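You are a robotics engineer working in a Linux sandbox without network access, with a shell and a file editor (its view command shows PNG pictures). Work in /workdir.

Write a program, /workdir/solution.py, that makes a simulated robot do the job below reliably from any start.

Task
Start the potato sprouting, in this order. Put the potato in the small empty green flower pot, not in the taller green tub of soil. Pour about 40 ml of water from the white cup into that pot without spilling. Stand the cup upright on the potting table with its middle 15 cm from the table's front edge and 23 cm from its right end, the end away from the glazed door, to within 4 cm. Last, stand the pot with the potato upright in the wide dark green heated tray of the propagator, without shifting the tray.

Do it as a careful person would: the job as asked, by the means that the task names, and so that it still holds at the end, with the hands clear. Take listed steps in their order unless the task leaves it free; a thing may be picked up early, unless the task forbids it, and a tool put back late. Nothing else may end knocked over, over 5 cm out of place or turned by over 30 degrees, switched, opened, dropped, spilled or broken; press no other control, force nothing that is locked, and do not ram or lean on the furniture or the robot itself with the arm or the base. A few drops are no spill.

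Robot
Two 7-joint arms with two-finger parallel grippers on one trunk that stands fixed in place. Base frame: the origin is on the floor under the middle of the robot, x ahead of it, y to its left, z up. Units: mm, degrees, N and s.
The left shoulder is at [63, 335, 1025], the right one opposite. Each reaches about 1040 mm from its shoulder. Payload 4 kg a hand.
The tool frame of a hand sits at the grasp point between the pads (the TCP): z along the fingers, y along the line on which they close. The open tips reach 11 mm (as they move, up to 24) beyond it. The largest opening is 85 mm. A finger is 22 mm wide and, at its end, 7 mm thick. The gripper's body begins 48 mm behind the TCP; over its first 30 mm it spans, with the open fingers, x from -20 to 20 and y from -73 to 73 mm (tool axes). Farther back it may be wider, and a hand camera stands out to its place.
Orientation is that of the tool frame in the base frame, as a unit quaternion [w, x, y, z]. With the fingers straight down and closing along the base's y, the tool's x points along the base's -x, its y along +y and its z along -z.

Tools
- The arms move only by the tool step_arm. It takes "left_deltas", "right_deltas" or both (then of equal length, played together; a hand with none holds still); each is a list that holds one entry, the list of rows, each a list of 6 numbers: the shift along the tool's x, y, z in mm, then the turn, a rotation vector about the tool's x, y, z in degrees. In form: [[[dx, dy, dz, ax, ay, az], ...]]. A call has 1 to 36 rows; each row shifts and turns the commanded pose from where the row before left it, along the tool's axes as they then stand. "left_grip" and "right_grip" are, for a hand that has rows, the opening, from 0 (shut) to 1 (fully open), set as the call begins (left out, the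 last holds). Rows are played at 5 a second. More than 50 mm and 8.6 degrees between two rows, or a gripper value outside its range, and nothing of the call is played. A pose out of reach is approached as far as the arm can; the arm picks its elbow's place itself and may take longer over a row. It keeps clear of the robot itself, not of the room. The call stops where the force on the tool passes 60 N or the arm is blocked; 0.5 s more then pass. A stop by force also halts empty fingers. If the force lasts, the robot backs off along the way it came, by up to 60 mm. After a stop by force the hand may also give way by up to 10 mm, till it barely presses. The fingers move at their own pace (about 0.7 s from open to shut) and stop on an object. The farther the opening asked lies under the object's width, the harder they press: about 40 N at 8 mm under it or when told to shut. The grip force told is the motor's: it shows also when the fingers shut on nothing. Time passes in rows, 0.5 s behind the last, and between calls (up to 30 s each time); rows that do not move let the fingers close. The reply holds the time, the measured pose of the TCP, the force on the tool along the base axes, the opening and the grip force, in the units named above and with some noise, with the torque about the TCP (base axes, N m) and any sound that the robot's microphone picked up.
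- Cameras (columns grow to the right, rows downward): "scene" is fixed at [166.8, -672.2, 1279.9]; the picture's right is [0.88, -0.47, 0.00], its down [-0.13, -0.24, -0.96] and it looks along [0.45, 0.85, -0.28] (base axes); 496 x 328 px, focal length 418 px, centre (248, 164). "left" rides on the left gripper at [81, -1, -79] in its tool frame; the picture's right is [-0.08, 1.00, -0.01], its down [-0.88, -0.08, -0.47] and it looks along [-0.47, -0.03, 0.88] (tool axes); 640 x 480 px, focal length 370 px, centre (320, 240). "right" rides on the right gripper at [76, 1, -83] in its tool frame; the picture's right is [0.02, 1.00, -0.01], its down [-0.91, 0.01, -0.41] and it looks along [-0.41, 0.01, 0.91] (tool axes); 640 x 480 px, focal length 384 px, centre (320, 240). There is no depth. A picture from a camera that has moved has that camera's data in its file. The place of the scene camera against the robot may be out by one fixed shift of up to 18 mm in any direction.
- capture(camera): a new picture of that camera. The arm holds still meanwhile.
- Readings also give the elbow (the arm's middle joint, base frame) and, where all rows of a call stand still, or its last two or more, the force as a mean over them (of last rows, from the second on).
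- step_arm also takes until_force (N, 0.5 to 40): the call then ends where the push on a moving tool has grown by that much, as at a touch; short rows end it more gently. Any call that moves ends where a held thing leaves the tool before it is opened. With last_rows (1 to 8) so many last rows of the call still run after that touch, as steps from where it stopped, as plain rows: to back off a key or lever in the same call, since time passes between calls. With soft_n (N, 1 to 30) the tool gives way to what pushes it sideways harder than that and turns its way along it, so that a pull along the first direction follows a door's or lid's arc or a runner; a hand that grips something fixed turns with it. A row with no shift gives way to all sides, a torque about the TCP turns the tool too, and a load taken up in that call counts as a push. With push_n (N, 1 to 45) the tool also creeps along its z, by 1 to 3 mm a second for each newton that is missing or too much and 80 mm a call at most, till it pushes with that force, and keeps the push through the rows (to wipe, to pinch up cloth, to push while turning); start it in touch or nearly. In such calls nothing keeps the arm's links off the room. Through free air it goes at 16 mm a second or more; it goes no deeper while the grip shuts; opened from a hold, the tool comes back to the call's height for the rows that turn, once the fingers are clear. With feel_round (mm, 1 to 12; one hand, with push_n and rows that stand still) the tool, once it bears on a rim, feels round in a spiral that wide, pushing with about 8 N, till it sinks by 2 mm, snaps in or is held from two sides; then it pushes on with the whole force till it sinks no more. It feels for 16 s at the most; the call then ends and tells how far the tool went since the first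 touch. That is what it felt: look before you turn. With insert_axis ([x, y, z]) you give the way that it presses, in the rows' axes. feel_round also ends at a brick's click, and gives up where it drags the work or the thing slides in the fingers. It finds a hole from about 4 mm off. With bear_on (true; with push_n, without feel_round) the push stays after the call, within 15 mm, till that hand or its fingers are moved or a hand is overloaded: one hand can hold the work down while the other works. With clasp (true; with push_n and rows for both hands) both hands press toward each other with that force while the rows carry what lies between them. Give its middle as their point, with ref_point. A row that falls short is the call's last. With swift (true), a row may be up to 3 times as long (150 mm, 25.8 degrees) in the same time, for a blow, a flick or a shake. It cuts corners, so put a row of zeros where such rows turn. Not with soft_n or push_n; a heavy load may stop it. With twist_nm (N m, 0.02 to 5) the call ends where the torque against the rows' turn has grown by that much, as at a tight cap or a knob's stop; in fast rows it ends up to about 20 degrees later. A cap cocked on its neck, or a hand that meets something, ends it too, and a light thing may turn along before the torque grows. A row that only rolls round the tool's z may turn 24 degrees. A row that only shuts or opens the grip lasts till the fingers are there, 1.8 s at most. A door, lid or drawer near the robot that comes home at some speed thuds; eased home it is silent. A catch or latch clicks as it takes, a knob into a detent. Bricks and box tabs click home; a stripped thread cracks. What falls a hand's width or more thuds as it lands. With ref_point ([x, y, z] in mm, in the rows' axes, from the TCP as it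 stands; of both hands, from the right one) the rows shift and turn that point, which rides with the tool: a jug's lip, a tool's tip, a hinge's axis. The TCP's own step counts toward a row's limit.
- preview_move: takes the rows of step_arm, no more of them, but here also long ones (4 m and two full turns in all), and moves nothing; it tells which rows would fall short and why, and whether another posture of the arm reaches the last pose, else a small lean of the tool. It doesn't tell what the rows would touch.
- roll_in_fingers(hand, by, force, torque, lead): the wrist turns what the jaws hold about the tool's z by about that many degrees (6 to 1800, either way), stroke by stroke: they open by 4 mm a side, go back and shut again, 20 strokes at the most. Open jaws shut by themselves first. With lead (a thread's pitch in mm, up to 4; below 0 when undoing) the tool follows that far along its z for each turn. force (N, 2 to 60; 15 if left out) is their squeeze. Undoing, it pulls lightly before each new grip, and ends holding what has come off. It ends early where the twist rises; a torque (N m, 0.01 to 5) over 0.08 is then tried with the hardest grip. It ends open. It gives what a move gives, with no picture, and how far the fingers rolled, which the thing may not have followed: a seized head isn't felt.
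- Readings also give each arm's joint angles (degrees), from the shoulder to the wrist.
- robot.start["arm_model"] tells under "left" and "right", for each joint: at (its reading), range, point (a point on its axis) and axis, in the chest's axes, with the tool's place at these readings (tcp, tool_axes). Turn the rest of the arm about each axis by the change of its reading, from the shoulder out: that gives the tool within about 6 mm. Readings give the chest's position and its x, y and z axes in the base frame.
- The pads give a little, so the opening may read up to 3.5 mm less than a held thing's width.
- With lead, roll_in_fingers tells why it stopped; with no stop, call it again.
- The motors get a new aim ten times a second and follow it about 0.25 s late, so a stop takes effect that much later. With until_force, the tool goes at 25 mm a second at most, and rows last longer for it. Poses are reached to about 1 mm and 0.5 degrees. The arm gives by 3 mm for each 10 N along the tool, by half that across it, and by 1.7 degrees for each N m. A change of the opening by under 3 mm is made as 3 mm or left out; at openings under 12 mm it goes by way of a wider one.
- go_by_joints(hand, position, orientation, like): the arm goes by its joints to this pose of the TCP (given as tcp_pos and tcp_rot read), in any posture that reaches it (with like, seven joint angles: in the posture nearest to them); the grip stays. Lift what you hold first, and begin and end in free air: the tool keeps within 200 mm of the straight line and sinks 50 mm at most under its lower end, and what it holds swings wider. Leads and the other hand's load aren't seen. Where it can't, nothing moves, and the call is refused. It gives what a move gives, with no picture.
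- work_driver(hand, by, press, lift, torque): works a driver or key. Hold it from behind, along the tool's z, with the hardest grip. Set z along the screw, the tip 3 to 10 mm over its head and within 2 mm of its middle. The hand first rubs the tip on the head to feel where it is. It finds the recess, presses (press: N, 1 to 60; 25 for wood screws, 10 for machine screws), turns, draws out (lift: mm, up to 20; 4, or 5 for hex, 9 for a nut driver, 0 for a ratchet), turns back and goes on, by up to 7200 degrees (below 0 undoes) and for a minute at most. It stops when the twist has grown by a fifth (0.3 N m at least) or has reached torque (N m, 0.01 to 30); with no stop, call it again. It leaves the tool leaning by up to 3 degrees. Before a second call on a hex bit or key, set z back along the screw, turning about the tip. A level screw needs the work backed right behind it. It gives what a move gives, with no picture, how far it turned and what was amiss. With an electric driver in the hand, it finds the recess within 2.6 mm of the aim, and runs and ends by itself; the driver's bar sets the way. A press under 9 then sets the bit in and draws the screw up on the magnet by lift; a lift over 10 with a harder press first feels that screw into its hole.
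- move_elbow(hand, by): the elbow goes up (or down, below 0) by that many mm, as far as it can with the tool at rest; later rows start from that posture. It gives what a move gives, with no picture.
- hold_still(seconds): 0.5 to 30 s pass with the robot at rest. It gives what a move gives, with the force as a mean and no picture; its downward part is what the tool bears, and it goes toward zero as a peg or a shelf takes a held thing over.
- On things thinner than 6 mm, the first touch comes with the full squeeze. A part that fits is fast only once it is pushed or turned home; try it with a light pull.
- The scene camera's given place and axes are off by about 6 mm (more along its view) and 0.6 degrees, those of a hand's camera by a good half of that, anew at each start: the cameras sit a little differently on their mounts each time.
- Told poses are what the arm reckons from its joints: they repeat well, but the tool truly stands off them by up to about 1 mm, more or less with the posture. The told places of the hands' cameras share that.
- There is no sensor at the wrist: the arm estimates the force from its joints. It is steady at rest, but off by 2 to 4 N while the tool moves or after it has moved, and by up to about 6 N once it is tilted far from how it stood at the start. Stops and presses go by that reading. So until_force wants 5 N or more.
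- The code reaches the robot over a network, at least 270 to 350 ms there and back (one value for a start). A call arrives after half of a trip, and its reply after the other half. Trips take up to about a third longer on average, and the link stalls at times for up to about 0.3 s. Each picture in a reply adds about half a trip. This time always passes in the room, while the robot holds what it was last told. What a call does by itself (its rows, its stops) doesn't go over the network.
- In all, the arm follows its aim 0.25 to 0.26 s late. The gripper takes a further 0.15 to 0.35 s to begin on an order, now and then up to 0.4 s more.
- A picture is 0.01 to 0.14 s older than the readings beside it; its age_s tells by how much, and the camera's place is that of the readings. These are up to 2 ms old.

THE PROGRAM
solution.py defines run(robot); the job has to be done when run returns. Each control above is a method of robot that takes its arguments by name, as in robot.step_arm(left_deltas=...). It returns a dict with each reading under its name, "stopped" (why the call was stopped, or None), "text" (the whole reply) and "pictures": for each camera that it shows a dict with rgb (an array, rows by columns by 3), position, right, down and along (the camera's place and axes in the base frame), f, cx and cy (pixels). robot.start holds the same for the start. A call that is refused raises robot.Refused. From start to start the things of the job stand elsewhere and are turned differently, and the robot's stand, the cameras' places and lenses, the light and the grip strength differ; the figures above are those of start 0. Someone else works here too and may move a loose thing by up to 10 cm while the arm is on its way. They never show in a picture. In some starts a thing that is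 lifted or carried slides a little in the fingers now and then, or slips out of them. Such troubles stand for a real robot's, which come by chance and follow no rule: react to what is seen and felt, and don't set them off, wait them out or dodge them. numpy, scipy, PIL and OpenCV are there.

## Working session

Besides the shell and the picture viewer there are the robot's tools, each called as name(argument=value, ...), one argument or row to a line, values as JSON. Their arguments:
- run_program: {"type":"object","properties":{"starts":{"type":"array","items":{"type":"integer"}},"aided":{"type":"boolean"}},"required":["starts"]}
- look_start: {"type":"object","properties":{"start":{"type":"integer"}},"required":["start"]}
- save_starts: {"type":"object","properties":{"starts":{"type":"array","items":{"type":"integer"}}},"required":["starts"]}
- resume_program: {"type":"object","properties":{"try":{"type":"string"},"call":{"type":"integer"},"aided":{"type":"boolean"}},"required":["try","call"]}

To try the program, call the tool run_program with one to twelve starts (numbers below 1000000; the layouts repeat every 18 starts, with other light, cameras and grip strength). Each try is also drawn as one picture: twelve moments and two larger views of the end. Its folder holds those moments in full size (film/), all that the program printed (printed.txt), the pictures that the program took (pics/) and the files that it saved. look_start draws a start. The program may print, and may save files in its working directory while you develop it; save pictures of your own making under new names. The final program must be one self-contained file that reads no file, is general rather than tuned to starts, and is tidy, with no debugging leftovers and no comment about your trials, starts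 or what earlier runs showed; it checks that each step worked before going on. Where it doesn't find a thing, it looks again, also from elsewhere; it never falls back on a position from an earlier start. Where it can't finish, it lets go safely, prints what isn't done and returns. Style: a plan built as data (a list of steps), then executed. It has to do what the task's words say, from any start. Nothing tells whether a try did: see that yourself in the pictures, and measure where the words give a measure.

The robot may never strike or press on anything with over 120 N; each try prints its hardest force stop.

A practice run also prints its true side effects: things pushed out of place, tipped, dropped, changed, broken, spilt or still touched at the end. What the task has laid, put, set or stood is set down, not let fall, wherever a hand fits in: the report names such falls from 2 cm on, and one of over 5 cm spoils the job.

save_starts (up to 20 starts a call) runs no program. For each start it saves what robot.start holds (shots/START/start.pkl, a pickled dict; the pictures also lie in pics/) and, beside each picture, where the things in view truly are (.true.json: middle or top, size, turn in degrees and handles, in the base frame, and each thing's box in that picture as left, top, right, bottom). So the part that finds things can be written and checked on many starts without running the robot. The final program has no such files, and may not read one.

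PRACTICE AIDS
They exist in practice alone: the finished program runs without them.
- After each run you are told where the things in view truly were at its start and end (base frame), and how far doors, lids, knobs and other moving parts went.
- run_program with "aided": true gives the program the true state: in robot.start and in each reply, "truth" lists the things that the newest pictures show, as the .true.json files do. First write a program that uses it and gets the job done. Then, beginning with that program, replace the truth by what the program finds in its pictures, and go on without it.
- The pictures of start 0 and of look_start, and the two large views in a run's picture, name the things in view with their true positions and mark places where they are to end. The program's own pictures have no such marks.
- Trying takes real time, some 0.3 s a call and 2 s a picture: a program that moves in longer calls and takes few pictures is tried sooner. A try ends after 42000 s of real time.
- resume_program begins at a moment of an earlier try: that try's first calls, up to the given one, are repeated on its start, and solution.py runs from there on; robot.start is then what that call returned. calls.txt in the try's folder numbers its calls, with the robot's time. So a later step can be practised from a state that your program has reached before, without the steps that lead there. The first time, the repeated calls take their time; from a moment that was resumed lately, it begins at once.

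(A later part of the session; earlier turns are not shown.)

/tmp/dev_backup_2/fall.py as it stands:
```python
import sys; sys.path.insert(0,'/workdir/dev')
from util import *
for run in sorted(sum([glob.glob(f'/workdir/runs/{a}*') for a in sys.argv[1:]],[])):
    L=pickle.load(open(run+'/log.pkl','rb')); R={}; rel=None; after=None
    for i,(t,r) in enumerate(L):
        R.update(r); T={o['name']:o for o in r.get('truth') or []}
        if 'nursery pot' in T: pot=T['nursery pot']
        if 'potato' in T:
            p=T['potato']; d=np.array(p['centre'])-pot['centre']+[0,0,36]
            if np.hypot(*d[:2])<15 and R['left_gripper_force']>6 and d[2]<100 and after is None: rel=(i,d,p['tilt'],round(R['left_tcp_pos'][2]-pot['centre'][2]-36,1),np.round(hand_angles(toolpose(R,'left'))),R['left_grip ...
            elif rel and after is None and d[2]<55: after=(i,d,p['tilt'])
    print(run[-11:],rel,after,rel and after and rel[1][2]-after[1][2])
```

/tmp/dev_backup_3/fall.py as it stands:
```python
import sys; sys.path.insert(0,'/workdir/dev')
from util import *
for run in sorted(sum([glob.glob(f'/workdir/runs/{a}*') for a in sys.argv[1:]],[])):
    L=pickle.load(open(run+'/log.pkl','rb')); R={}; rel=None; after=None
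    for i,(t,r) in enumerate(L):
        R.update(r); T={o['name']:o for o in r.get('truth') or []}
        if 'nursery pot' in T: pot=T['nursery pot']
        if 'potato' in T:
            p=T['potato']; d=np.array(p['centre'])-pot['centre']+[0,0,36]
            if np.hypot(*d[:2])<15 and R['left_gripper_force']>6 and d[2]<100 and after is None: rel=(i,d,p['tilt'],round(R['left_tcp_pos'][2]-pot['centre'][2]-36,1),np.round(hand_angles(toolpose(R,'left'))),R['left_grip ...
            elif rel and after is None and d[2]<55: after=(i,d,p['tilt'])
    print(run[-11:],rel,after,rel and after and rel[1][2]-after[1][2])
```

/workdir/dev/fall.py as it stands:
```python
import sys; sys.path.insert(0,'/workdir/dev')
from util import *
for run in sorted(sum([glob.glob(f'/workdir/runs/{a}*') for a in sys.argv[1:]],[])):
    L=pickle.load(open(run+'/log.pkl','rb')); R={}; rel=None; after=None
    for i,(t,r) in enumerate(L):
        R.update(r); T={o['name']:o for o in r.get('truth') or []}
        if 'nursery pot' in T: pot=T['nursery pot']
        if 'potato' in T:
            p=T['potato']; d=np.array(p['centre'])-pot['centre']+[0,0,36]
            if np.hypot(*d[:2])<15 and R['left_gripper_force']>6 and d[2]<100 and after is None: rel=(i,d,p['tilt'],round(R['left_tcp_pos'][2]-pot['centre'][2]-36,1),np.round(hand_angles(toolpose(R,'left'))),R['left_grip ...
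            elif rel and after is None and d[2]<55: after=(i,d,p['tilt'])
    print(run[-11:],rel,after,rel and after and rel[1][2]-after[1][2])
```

```bash
cd /workdir && python dev/fall.py 057; cat dev/make.sh; ls
```

```text
7_start1006 (32, array([ 0., -1., 80.]), 18, 22.4, array([-30.,  15.]), 52.1) (33, array([ 3.,  1., 32.]), 47) 48.0
7_start1023 (32, array([ 0.,  0., 80.]), 28, 21.0, array([-30.,  -0.]), 51.7) (33, array([-1.,  0., 31.]), 45) 49.0
7_start1027 (32, array([ 0.,  0., 73.]), 24, 21.5, array([-30.,  -0.]), 52.0) (33, array([ 0.,  2., 32.]), 42) 41.0
7_start1030 (38, array([ 0.,  0., 77.]), 29, 20.9, array([-30.,   0.]), 53.1) (39, array([-2.,  2., 32.]), 38) 45.0
57_start304 (32, array([ 0., -1., 81.]), 18, 23.3, array([-30.,  15.]), 52.0) (33, array([ 1., -2., 32.]), 43) 49.0
57_start306 (32, array([ 0.,  2., 81.]), 18, 23.1, array([-30.,  15.]), 52.4) (33, array([ 2., -1., 34.]), 49) 47.0
57_start311 (32, array([ 2., -1., 76.]), 13, 20.7, array([-30.,   0.]), 52.9) (33, array([ 1., -4., 31.]), 120) 45.0
57_start312 (46, array([-1.,  0., 79.]), 41, 22.7, array([-30.,  15.]), 51.7) (47, array([ 1.,  1., 31.]), 46) 48.0
57_start313 (32, array([ 0., -1., 76.]), 18, 21.7, array([-30.,  -5.]), 52.8) (33, array([-1.,  1., 33.]), 79) 43.0
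57_start314 (32, array([-1.,  1., 77.]), 29, 21.2, array([-30.,   0.]), 53.2) (33, array([-3.,  1., 33.]), 46) 44.0
#!/bin/sh
cd /workdir; cat dev/p1_vision.py dev/p2_arm.py dev/p3_job.py > solution.py
[ "$1" = final ] || cat dev/debug.py >> solution.py
python -c "import solution" && rm -rf __pycache__
dev
pics
runs
shots
solution.py
start0
```

```bash
cd /workdir && wc -l dev/p*.py && cat dev/p3_job.py
```

```text
  527 dev/p1_vision.py
  140 dev/p2_arm.py
  641 dev/p3_job.py
    7 dev/pics.py
   12 dev/pourinfo.py
   48 dev/pourtest.py
 1375 total


# ---------------------------------------------------------------- the bench

BENCH_HEIGHT = 900.0   # a first guess, from which the cameras measure the true height
LOOSE = (POTATO, POT, CUP)
LOOKOUTS = ((480, 200, 18), (480, -50, 18), (440, -160, -25), (400, 60, 0))   # x, y, heading for the left hand


class Bench:
    """What is known of the table and the things on it, and how to look and move among them."""

    def __init__(self, arms):
        self.arms, self.height, self.corner_view, self.corner, self.things = arms, BENCH_HEIGHT, None, None, {}
        self.water = []   # the ml in the cup, each time it was gauged
        self.pours = 0

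    def standing(self):
        """The kinds of the known things that are in neither hand."""
        return [kind for kind in self.things if not any(arm.load and arm.load.kind is kind for arm in self.arms)]

    def obstacles(self, ignoring):
        fittings = [Thing(kind, self.things[TRAY].pose) for kind in FITTINGS if TRAY in self.things]
        hands = [body for arm in self.arms if arm not in ignoring for body in arm.bodies()]
        return [self.things[kind] for kind in self.standing() if kind not in (*ignoring, TRAY)] + fittings + hands

    def clearance(self, arm, poses, opening=None, ignoring=()):
        """The least room that the hand and its load have at any of these poses, up to 30 mm."""
        hand = hand_points(opening or arm.opening)
        room = min(30.0, 3 * (min(pose.outer(hand)[:, 2].min() for pose in poses) - self.height))
        if arm.load:
            hand = np.vstack([hand, arm.load.points])
        points = np.vstack([pose.outer(hand) for pose in poses])
        for thing in self.obstacles([arm, *ignoring]):
            close = ((points > thing.points.min(0) - 30) & (points < thing.points.max(0) + 30)).all(1)
            if close.any():
                room = min(room, thing.gap(points[close]))
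        return room

    def route(self, arm, goal):
        """The lowest way to a pose that keeps clear of things."""
        start, ways = arm.aim, []
        swings_round = np.linalg.norm(turn_vector(start.axes.T @ goal.axes)) > 90
        for rise in (None, 0, 25, 48, 75, 105, 140):
            top = max(start.at[2], goal.at[2]) + (rise or 0)
            first, last = (pose if rise is None else pose.shifted((top - pose.at[2]) * UP) for pose in (start, goal))
            ways.append([first, arm.halfway(first, last), last, goal] if swings_round else [first, last, goal])
        rooms = [self.clearance(arm, [start, *subdivide(start, way, 15, 10)]) for way in ways]
        enough = min(max(rooms) - 2, 16 if arm.load else 28)
        return next(way for way, room in zip(ways, rooms) if room >= enough)

    def travel(self, arm, goal):
        mm, degrees = (15, 4) if arm.load else (35, 8)
        arm.move(*self.route(arm, goal), mm=mm, degrees=degrees)
        arm.raise_elbow()

    def easiest(self, arm, options):
        """Of (cost, way) pairs, the cheapest way that the arm can get to and follow."""
        for _, way in sorted(options, key=lambda option: option[0])[:12]:
            if arm.can_follow(self.route(arm, way[0]) + way[1:]):
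                return way
        raise Setback(f"the {arm.side} arm has no clear way there")

    def look(self, arm):
        """A view from this hand with its load left out; a load that has slid is found afresh."""
        view = arm.view()
        if arm.load:
            held = arm.carried()
            seen = fit(held, [view], [12, 12, 12, 0, 0, 0, 0])
            if seen.match > 0.6 and np.linalg.norm(seen.at - held.at) > 1.5 * held.kind.slack:
                arm.hold(fit(seen, [view], [6, 6, 6, 3, 3, 3, 0]))
            view.cover(arm.carried().points)
        return view

    def candidates(self, view, kind, near, within):
        poses = guesses(view, kind, np.r_[near[:2], self.height], within)
        return [pose for pose in poses if self.corner.inner(pose.at)[:2].min() > 0]

    def notice(self, view, kind, within):
        """Tell whether the view shows this thing within so far of its last place, and note where."""
        last, thing = self.things.get(kind), None
        if last:
            thing = best_of(view, kind, [last.pose], last)
        if within and not (thing and thing.match > 0.85):
            poses = self.candidates(view, kind, (last or view.tool).at, within)
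            thing = best_of(view, kind, poses + [thing.pose] if thing else poses, last)
        if thing:
            self.things[kind] = thing
        return thing is not None

    def still_there(self, view, thing):
        return self.notice(view, thing.kind, 0) and apart(self.things[thing.kind].at, thing.at) < 8

    def sees(self, arm, kind, within=130):
        """Look for a thing from where the hand is, and keep track of the loose things round it."""
        view = self.look(arm)
        for other in self.standing():
            if other is not kind and other in LOOSE and view.shows(self.things[other].points) > 0.8:
                self.notice(view, other, 130)
        return self.notice(view, kind, within)

    def lookouts(self, arm):
        """Poses from which a hand overlooks the table; a cup or pot in it stays upright."""
        lean = hand_angles(arm.aim)[1] if arm.load and arm.load.kind is not POTATO else 37
        return [hand_pose([x, y * arm.outward, self.height + 300], heading * arm.outward, lean)
                for x, y, heading in LOOKOUTS]

    def search(self, arm, kind):
        last = self.things.get(kind, arm.aim)
        for pose in sorted(self.lookouts(arm), key=lambda pose: apart(pose.at, last.at)):
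            self.travel(arm, pose)
            if self.sees(arm, kind, within=440):
                return
        raise Setback(f"the {kind.name} is nowhere to be seen on the table")

    def find(self, arm, kind):
        if not self.sees(arm, kind):
            self.search(arm, kind)
        return self.things[kind]

    def close_in(self, arm, kind, pose_for):
        """Bring the hand to the pose that goes with a thing, until it sees the thing still there."""
        for _ in range(5):
            expected = self.things[kind]
            self.travel(arm, pose_for(self, arm, expected))
            if not self.sees(arm, kind):
                self.search(arm, kind)
            elif apart(self.things[kind].at, expected.at) < 12:
                return self.things[kind]
        raise Setback(f"the {kind.name} is not where it seemed to be")


def crowding(room):
    """The cost of having only so much room."""
    return ((30 - room) / 16) ** 4


# ---------------------------------------------------------------- looking round

def rest(bench, arm):
    """Wait high over the arm's own end of the table."""
    bench.travel(arm, hand_pose([470, 410 * arm.outward, bench.height + 320], 0, 15))


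def limber_up(bench, arm):
    if abs(arm.reading("joint angles")[2]) > 70 and not arm.load:
        rest(bench, arm)
        arm.unwind()


def view_corner(bench, arm):
    """Keep a view of the table's front right corner."""
    rest(bench, arm)
    for pose in [arm.aim.shifted(by) for by in ([0, 0, 0], [30, 100, 0], [-70, -40, 0])]:
        bench.travel(arm, pose)
        bench.corner_view = arm.view()
        bench.corner = table_corner(bench.corner_view, bench.height)
        if bench.corner:
            return


def corner_seen(bench, arm):
    return bench.corner is not None


def over_pot(bench, arm, pot):
    heading = heading_of(pot.at - arm.shoulder)
    return hand_pose(pot.at + 150 * UP - 35 * towards(heading), heading, 25)


def measure_height(bench, arm):
    """Find how high the table is from two close views of the pot, side by side."""
    bench.search(arm, POT)
    pot = bench.close_in(arm, POT, over_pot)
    middle, views = arm.aim, []
    for side in (-50, 50):
        bench.travel(arm, middle.shifted(side * middle.axes[:, 1]))
        views.append(arm.view())
    pot = fit(pot, views, [30, 30, 60, 0, 0, 0, 0.2])
    if pot.match < 0.7 or abs(pot.at[2] - BENCH_HEIGHT) > 30:
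        raise Setback("the two views of the pot do not agree")
    bench.height, bench.things = pot.at[2], {POT: pot}
    bench.corner = table_corner(bench.corner_view, bench.height) or bench.corner


def height_known(bench, arm):
    return bench.height != BENCH_HEIGHT and bench.corner.at[2] == bench.height


def survey(bench, arm):
    """Look over the table from one place after another, until all that the job needs is found."""
    views, middle = [], bench.things[POT].at + [80, 100, 0]
    for pose in bench.lookouts(arm):
        bench.travel(arm, pose)
        views.append(arm.view())
        if len(views) < 2:
            continue
        for kind in (POTATO, CUP, TRAY, CLAY_POT, TUB):
            seen = [best_of(view, kind, bench.candidates(view, kind, middle, 360)) for view in views]
            rated = [(likeness(view, it) * view.shows(it.points), it) for view, it in zip(views, seen) if it]
            if rated:
                bench.things[kind] = max(rated, key=lambda pair: pair[0])[1]
        if all_found(bench, arm):
            return


def all_found(bench, arm):
    return all(kind in bench.things for kind in (*LOOSE, TRAY))


# ---------------------------------------------------------------- taking and standing things

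@dataclass
class Hold:
    """How to grip a kind of thing: at which share of its height, how far beyond the TCP, and leaning how."""
    share: float
    beyond: float
    width: float
    leans: tuple
    opening: float = FULLY_OPEN

    def pose(self, thing, heading, lean):
        return backed(hand_pose(thing.on_axis(self.share), heading, lean), self.beyond)


HOLDS = {POTATO: Hold(0.5, 16, 51, (27, 15, 0, -15), opening=74),
         CUP: Hold(0.48, 10, 63, (50, 44)),
         POT: Hold(0.61, 9, 74, (42, 34, 26))}
STAND_OFF = 80.0


def approach_to(bench, arm, thing):
    """The pose from which the hand best goes straight in on a thing."""
    hold, options = HOLDS[thing.kind], []
    for askew, lean in product(range(0, 360, 15), hold.leans):
        grasp = hold.pose(thing, heading_of(thing.pose.axes[:, 0]) + askew, lean)
        way = [backed(grasp, STAND_OFF), backed(grasp, 30), grasp]
        cost = max(map(arm.strain, way)) + (hold.leans[0] - lean) / 30
        if thing.kind is POTATO:
            cost += 4 * np.sin(np.radians(askew)) ** 2
        else:
            cost += (arm.bearing(grasp)[1] / 90) ** 2
        room = bench.clearance(arm, way, hold.opening, ignoring=[thing.kind]) if cost < 8 else 0
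        if room > 2:
            options.append((cost + crowding(room), way))
    return bench.easiest(arm, options)[0]


def seize(bench, arm, kind, hold, approach):
    """Go in on a thing with an eye on it, and shut the fingers on it."""
    limber_up(bench, arm)
    arm.grip(hold.opening)
    thing = bench.close_in(arm, kind, approach)
    for short in (40, 0):
        grasp = hold.pose(thing, *hand_angles(arm.aim))
        arm.move(backed(grasp, short + 25), backed(grasp, short))
        if not bench.still_there(arm.view(), thing):
            raise Setback(f"the {kind.name} is not in front of the fingers")
        thing = bench.things[kind]
    arm.squeeze(hold.width * thing.size)
    if not arm.squeezing:
        raise Setback(f"the fingers did not get hold of the {kind.name}")
    bench.notice(arm.view(), kind, 0)


def take(bench, arm, kind):
    """Grip a thing and lift it a little, unless the hand has it already."""
    if not arm.load:
        seize(bench, arm, kind, HOLDS[kind], approach_to)
        arm.hold(bench.things[kind])
        arm.move(arm.aim.shifted(20 * UP), mm=6)
        bench.look(arm)


def has_hold(bench, arm):
    return arm.squeezing


def upright_at(arm, foot, heading):
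    """The hand's pose that has its load upright with its foot at a point."""
    axes = hand_pose(foot, heading, hand_angles(arm.aim)[1]).axes
    axes = swing(axes @ arm.load.pose.axes[:, 2], UP) @ axes
    return Pose(foot - axes @ arm.load.pose.at, axes)


def draw_back(bench, arm):
    """Open an empty hand and take it away from the things on the table."""
    if not arm.load:
        arm.grip(FULLY_OPEN)
        if arm.aim.at[2] < bench.height + 130:
            arm.move(backed(arm.aim, STAND_OFF + 10))


def load_stands(bench, arm, foot):
    """Whether the load rests upright, with the hand not pressing on it."""
    arm.call("hold_still", seconds=0.5)
    pressing = arm.reading("mean force")[2] > 12
    bench.look(arm)
    return not pressing and arm.carried().pose.tilt < 7 and abs(arm.carried().at[2] - foot[2]) < 7


def touch_down(bench, arm, foot):
    """Lower the load from just above a point until it stands there; the fingers stay shut."""
    heading = hand_angles(arm.aim)[0]
    bench.look(arm)
    for _ in range(3):
        pose = upright_at(arm, foot, heading)
        arm.move(pose.shifted(10 * UP), mm=5)
        arm.lower_onto(pose)
        if load_stands(bench, arm, foot):
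            break
    bench.things[arm.load.kind], arm.load = replace(arm.load, pose=Pose(foot)), None


def is_still(arm, pot):
    """Whether nothing stirs in the pot for some seconds."""
    views = [arm.view()]
    for _ in range(2):
        arm.call("hold_still", seconds=1.5)
        views.append(arm.view())
        if stirring(*views[-2:], pot) > 0.016:
            return False
    return True


def calms_down(arm, pot):
    return any(is_still(arm, pot) for _ in range(5))


def ease_off(arm):
    """Press lightly down and slacken the grip, so that the pot seats itself; then part the fingers a little."""
    arm.lower_onto(arm.aim)
    for wider in (0.5, 4):
        arm.grip(arm.opening + wider)
    arm.call("hold_still", seconds=0.5)


def let_go(bench, arm):
    """Leave the pot to stand alone once its water is still: sloshing walks so light a pot off its place.

    Water that goes on sloshing comes to rest while the pot is held just clear of what it stood on.
    """
    for _ in range(4 if arm.squeezing else 0):
        pot = bench.things[POT]
        if not arm.load:
            if calms_down(arm, pot):
                ease_off(arm)
                if is_still(arm, pot):
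                    break
                arm.squeeze(HOLDS[POT].width * pot.size)
            arm.hold(pot)
            arm.move(arm.aim.shifted(10 * UP), mm=2)
        calms_down(arm, arm.carried())
        touch_down(bench, arm, pot.at)
    draw_back(bench, arm)


def above_place(bench, arm, foot):
    """The best pose from which to stand the load at a point and draw the hand back."""
    options = []
    for heading in range(-90, 91, 15):
        pose = upright_at(arm, foot, heading)
        way = [pose.shifted(20 * UP), pose, backed(pose, STAND_OFF + 10)]
        room = bench.clearance(arm, way[:2], FULLY_OPEN)
        options.append((max(map(arm.strain, way)) + (arm.bearing(pose)[1] / 90) ** 2 + crowding(room), way))
    return bench.easiest(arm, options)[0]


def set_down(bench, arm, foot):
    """Carry the load to above a point, lower it until it stands, and let go."""
    release = let_go if arm.load.kind is POT else draw_back
    if np.linalg.norm(arm.carried().at - foot) > 25:
        bench.travel(arm, above_place(bench, arm, foot))
    touch_down(bench, arm, foot)
    release(bench, arm)


def cup_place(bench):
    return bench.corner.outer([CUP_FROM_FRONT, CUP_FROM_RIGHT, 0])


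def tray_floor(bench):
    return bench.things[TRAY].at + 4 * UP


def stand(bench, arm, place):
    set_down(bench, arm, place(bench))


def stands_at(bench, arm, kind, place, within):
    return not arm.load and apart(bench.find(arm, kind).at, place(bench)) < within


def keep_at(bench, arm, kind, place, within):
    """Put a thing back if it has been moved from its place."""
    if not stands_at(bench, arm, kind, place, within):
        take(bench, arm, kind)
        stand(bench, arm, place)


# ---------------------------------------------------------------- potting

def in_mouth(arm, pot, axes):
    """The hand's pose that has the potato in the pot's mouth and the fingertips just above the rim."""
    potato = axes @ arm.load.on_axis(0.5)
    tips = (hand_points(arm.opening) @ axes.T)[:, 2].min()
    return Pose(pot.on_axis(1) - [potato[0], potato[1], tips - 0.5], axes)


def above_mouth(bench, arm, pot):
    """A pose above the pot with the potato's length sloping, so that it slides in and does not jam."""
    options = []
    for heading, lean in product(range(-120, 91, 15), range(-15, 16, 5)):
        pose = in_mouth(arm, pot, hand_pose(pot.at, heading, lean).axes)
        way = [pose.shifted(50 * UP), pose]
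        slope = np.degrees(np.arcsin(abs(arm.carried(pose).pose.axes[2, 0])))
        cost = arm.strain(pose) + (arm.bearing(pose)[1] / 90) ** 2 + abs(lean) / 20 + max(25 - slope, 0) / 15
        if cost < 5:
            options.append((cost + crowding(bench.clearance(arm, way, ignoring=[POT])), way))
    return bench.easiest(arm, options)[0]


def put_in_pot(bench, arm):
    pot = bench.close_in(arm, POT, above_mouth)
    pose = in_mouth(arm, pot, arm.aim.axes)
    arm.move(pose.shifted(30 * UP), pose.shifted(12 * UP), mm=8)
    arm.play([pose], 1.5, 2.0, until_force=6)
    if not bench.still_there(bench.look(arm), pot):
        arm.move(pose.shifted(50 * UP))
        raise Setback("the pot is not under the potato")
    bench.things[POTATO], arm.load = replace(arm.load, pose=pot.pose), None
    arm.grip(arm.opening + 5)
    arm.grip(arm.opening - 8)
    arm.move(arm.aim.shifted(60 * UP), mm=10)


def potted(bench, arm):
    """Look down into the pot for the potato."""
    if arm.load:
        return False
    pot = bench.close_in(arm, POT, over_pot)
    if not holds_potato(arm.view(), pot):
        return False
    bench.things.pop(POTATO, None)
    return True


def potted_in_tray(bench, arm):
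    return stands_at(bench, arm, POT, tray_floor, 60) and holds_potato(arm.view(), bench.things[POT])


# ---------------------------------------------------------------- pouring

# The pot is light and skitters when water runs into it, so one hand steadies it from the side, lying
# nearly level. The headings of the two hands are set against the direction in which the cup is tipped.
STEADYING = Hold(0.63, 9, 74, (80,))
STEADYING_HEADING, POURING_HEADING = 102.0, -48.0
LIP_SHORT = 17.0   # of the pot's middle, so that the water does not splash off the potato's top
READY_TILT = 15.0  # with which the cup comes to the pot and leaves it
MENISCUS = 3.0     # the further tilt that it takes to make water run over the lip
CRAMPED = 8.0      # the cost from which a place is no good for pouring


def pouring_pose(arm, pot, direction, tilt):
    """The hand's pose that has the cup tipped in a direction, with its lip low over the pot's mouth."""
    cup, ahead = arm.load, towards(direction)
    upright = upright_at(arm, -cup.radius * ahead - cup.height * UP, direction + POURING_HEADING)
    rise = min(6 + pot.radius / np.tan(np.radians(tilt + 4)), cup.height + 25)
    return Pose(pot.on_axis(1) - LIP_SHORT * ahead + rise * UP, turn(tilt * np.cross(UP, ahead))) @ upright


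def pouring_way(arm, pot, direction):
    """From holding the cup upright beside the pot, where the camera sees into both, to tipping it far."""
    aside = upright_at(arm, pot.on_axis(1) + 25 * UP + 95 * towards(direction + 120), direction - 75)
    return [aside] + [pouring_pose(arm, pot, direction, tilt) for tilt in (READY_TILT, 35, 55, 80)]


def steadying_way(pot, direction):
    grasp = STEADYING.pose(pot, direction + STEADYING_HEADING, STEADYING.leans[0])
    return [backed(grasp, STAND_OFF), grasp]


def pouring_directions(bench, pourer, pot):
    """The directions of tipping, each after its cost to both arms, with the cheapest first."""
    def cost(direction):
        ways = {pourer: pouring_way(pourer, pot, direction), pourer.other: steadying_way(pot, direction)}
        return sum(max(map(arm.strain, way)) + crowding(bench.clearance(arm, way, ignoring=[POT, arm.other]))
                   for arm, way in ways.items())

    return sorted((cost(direction), direction) for direction in range(-40, 21, 4))


def beside_pot(bench, arm, pot):
    return pouring_way(arm, pot, pouring_directions(bench, arm, pot)[0][1])[0]


def level_with_pot(bench, arm, pot):
    directions = pouring_directions(bench, arm.other, pot)
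    return bench.easiest(arm, [(cost, steadying_way(pot, to)) for cost, to in directions if cost < CRAMPED])[0]


def before_tray(bench):
    return bench.things[TRAY].pose.outer([-262, 0, 0])


def bring_cup(bench, arm):
    bench.close_in(arm, POT, beside_pot)


def make_room(bench, arm):
    """Move the pot into the open if it stands where the two hands cannot both get at it."""
    if arm.load or pouring_directions(bench, arm.other, bench.things[POT])[0][0] >= CRAMPED:
        take(bench, arm, POT)
        stand(bench, arm, before_tray)


def steady(bench, arm):
    seize(bench, arm, POT, STEADYING, level_with_pot)


def pot_stands_free(bench, arm):
    return not arm.squeezing and bench.find(arm, POT) is not None


def pour(bench, arm):
    """Tip the cup until it can keep no more than should stay in it; gauge it before and after."""
    if not arm.other.squeezing:
        draw_back(bench, arm.other)
        steady(bench, arm.other)
    pot, direction = bench.things[POT], hand_angles(arm.other.aim)[0] - STEADYING_HEADING

    def tip(first, last, rows):
        shares = (1 - np.cos(np.linspace(0, np.pi, rows + 1))) / 2
        arm.move(*[pouring_pose(arm, pot, direction, first + share * (last - first)) for share in shares],
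                 mm=20, degrees=8)

    def read_gauge():
        arm.move(pouring_way(arm, pot, direction)[0], mm=10)
        bench.look(arm)
        ml, cup = gauge(arm.view(), arm.carried())
        if cup.pose.tilt > 2.5:
            arm.hold(cup)
        return ml

    bench.travel(arm, pouring_way(arm, pot, direction)[0])
    ml = read_gauge()
    if not ml:
        raise Setback("no water is to be seen in the cup")
    bench.water.append(ml)
    if not arm.other.squeezing:
        raise Setback("the pot is no longer held")
    if not watered(bench, arm):
        brink = tilt_that_leaves(ml, arm.load) - 5
        steepest = tilt_that_leaves(bench.water[0] - WATER_ML, arm.load) + MENISCUS + 1.5 * bench.pours
        bench.pours += 1
        arm.move(pouring_pose(arm, pot, direction, READY_TILT), mm=10)
        tip(READY_TILT, brink, 18)
        tip(brink, steepest, int(steepest - brink))
        arm.call("hold_still", seconds=1.0)
        tip(steepest, READY_TILT, 18)
        bench.water.append(read_gauge())
        print(f"Poured: {bench.water[0] - bench.water[-1]:.0f} ml, by the level in the cup.")


def watered(bench, arm):
    return bool(bench.water) and bench.water[0] - bench.water[-1] > WATER_ML - 5


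# ---------------------------------------------------------------- the plan

@dataclass
class Step:
    """Actions, and the check that they worked; each is a function of bench and arm, with further arguments."""
    title: str
    hand: str
    actions: list
    check: tuple
    then_rest: bool = False


WATER_ML, CUP_FROM_FRONT, CUP_FROM_RIGHT = 40.0, 150.0, 230.0
ATTEMPTS = 5

PLAN = [
    Step("find the table's front right corner", "right", [(view_corner,)], (corner_seen,), then_rest=True),
    Step("measure the table's height", "left", [(measure_height,)], (height_known,)),
    Step("find the things on the table", "left", [(survey,)], (all_found,)),
    Step("put the potato in the pot", "left", [(take, POTATO), (put_in_pot,)], (potted,)),
    Step("bring the cup to the pot", "left", [(take, CUP), (bring_cup,)], (has_hold,)),
    Step("steady the pot", "right", [(make_room,), (steady,)], (has_hold,)),
    Step("pour the water into the pot", "left", [(take, CUP), (pour,)], (watered,)),
    Step("let go of the pot", "right", [(let_go,)], (pot_stands_free,), then_rest=True),
    Step("stand the cup at its place", "left", [(take, CUP), (stand, cup_place)], (stands_at, CUP, cup_place, 12),
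         then_rest=True),
    Step("stand the pot in the tray", "right", [(take, POT), (stand, tray_floor)], (potted_in_tray,), then_rest=True),
    Step("see that the cup is still at its place", "right", [(keep_at, CUP, cup_place, 25)],
         (stands_at, CUP, cup_place, 25), then_rest=True),
]


def attempt(bench, arm, *actions):
    """Do some actions and give the last one's result; after a setback, free the hand and give None."""
    try:
        return [action(bench, arm, *arguments) for action, *arguments in actions][-1]
    except Setback as setback:
        print(f"Setback: {setback}.")
        with suppress(Setback):
            draw_back(bench, arm)
        return None


def carry_out(step, bench, arm):
    for _ in range(ATTEMPTS):
        attempt(bench, arm, *step.actions)
        if attempt(bench, arm, step.check):
            if step.then_rest:
                attempt(bench, arm, (rest,))
            return True
    return False


def give_up(bench):
    """Take the hands out of the way, after putting back whatever they still carry."""
    for arm in sorted(bench.arms, key=lambda arm: arm.load is not None):
        if arm.load:
            attempt(bench, arm, (set_down, bench.things[arm.load.kind].at))
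        if not arm.load:
            attempt(bench, arm, (draw_back,), (rest,))


def run(robot):
    readings = dict(robot.start)
    left, right = Arm(robot, "left", readings), Arm(robot, "right", readings)
    left.other, right.other = right, left
    bench = Bench([left, right])
    for number, step in enumerate(PLAN):
        if not carry_out(step, bench, left if step.hand == "left" else right):
            give_up(bench)
            print("Not done:", "; ".join(later.title for later in PLAN[number:]))
            return
        print("Done:", step.title)
```

```bash
cd /workdir && cat dev/fall.py; sed -i 's/Hold(0.5, 16, 51/Hold(0.5, 17, 51/' dev/p3_job.py && sh dev/make.sh final && awk 'length>120' solution.py; grep -n "truth\|debug\|open(\|imwrite\|pickle" solution.py; wc -l solution.py; diff /tmp/solution_v2.py solution.py; cp solution.py /tmp/solution_v3.py
```

```text
import sys; sys.path.insert(0,'/workdir/dev')
from util import *
for run in sorted(sum([glob.glob(f'/workdir/runs/{a}*') for a in sys.argv[1:]],[])):
    L=pickle.load(open(run+'/log.pkl','rb')); R={}; rel=None; after=None
    for i,(t,r) in enumerate(L):
        R.update(r); T={o['name']:o for o in r.get('truth') or []}
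        if 'nursery pot' in T: pot=T['nursery pot']
        if 'potato' in T:
            p=T['potato']; d=np.array(p['centre'])-pot['centre']+[0,0,36]
            if np.hypot(*d[:2])<15 and R['left_gripper_force']>6 and d[2]<100 and after is None: rel=(i,d,p['tilt'],round(R['left_tcp_pos'][2]-pot['centre'][2]-36,1),np.round(hand_angles(toolpose(R,'left'))),R['left_gripper_width'])
            elif rel and after is None and d[2]<55: after=(i,d,p['tilt'])
    print(run[-11:],rel,after,rel and after and rel[1][2]-after[1][2])
1308 solution.py
893c893
< HOLDS = {POTATO: Hold(0.5, 20, 51, (27, 15, 0, -15), opening=74),
---
> HOLDS = {POTATO: Hold(0.5, 17, 51, (27, 15, 0, -15), opening=74),
```

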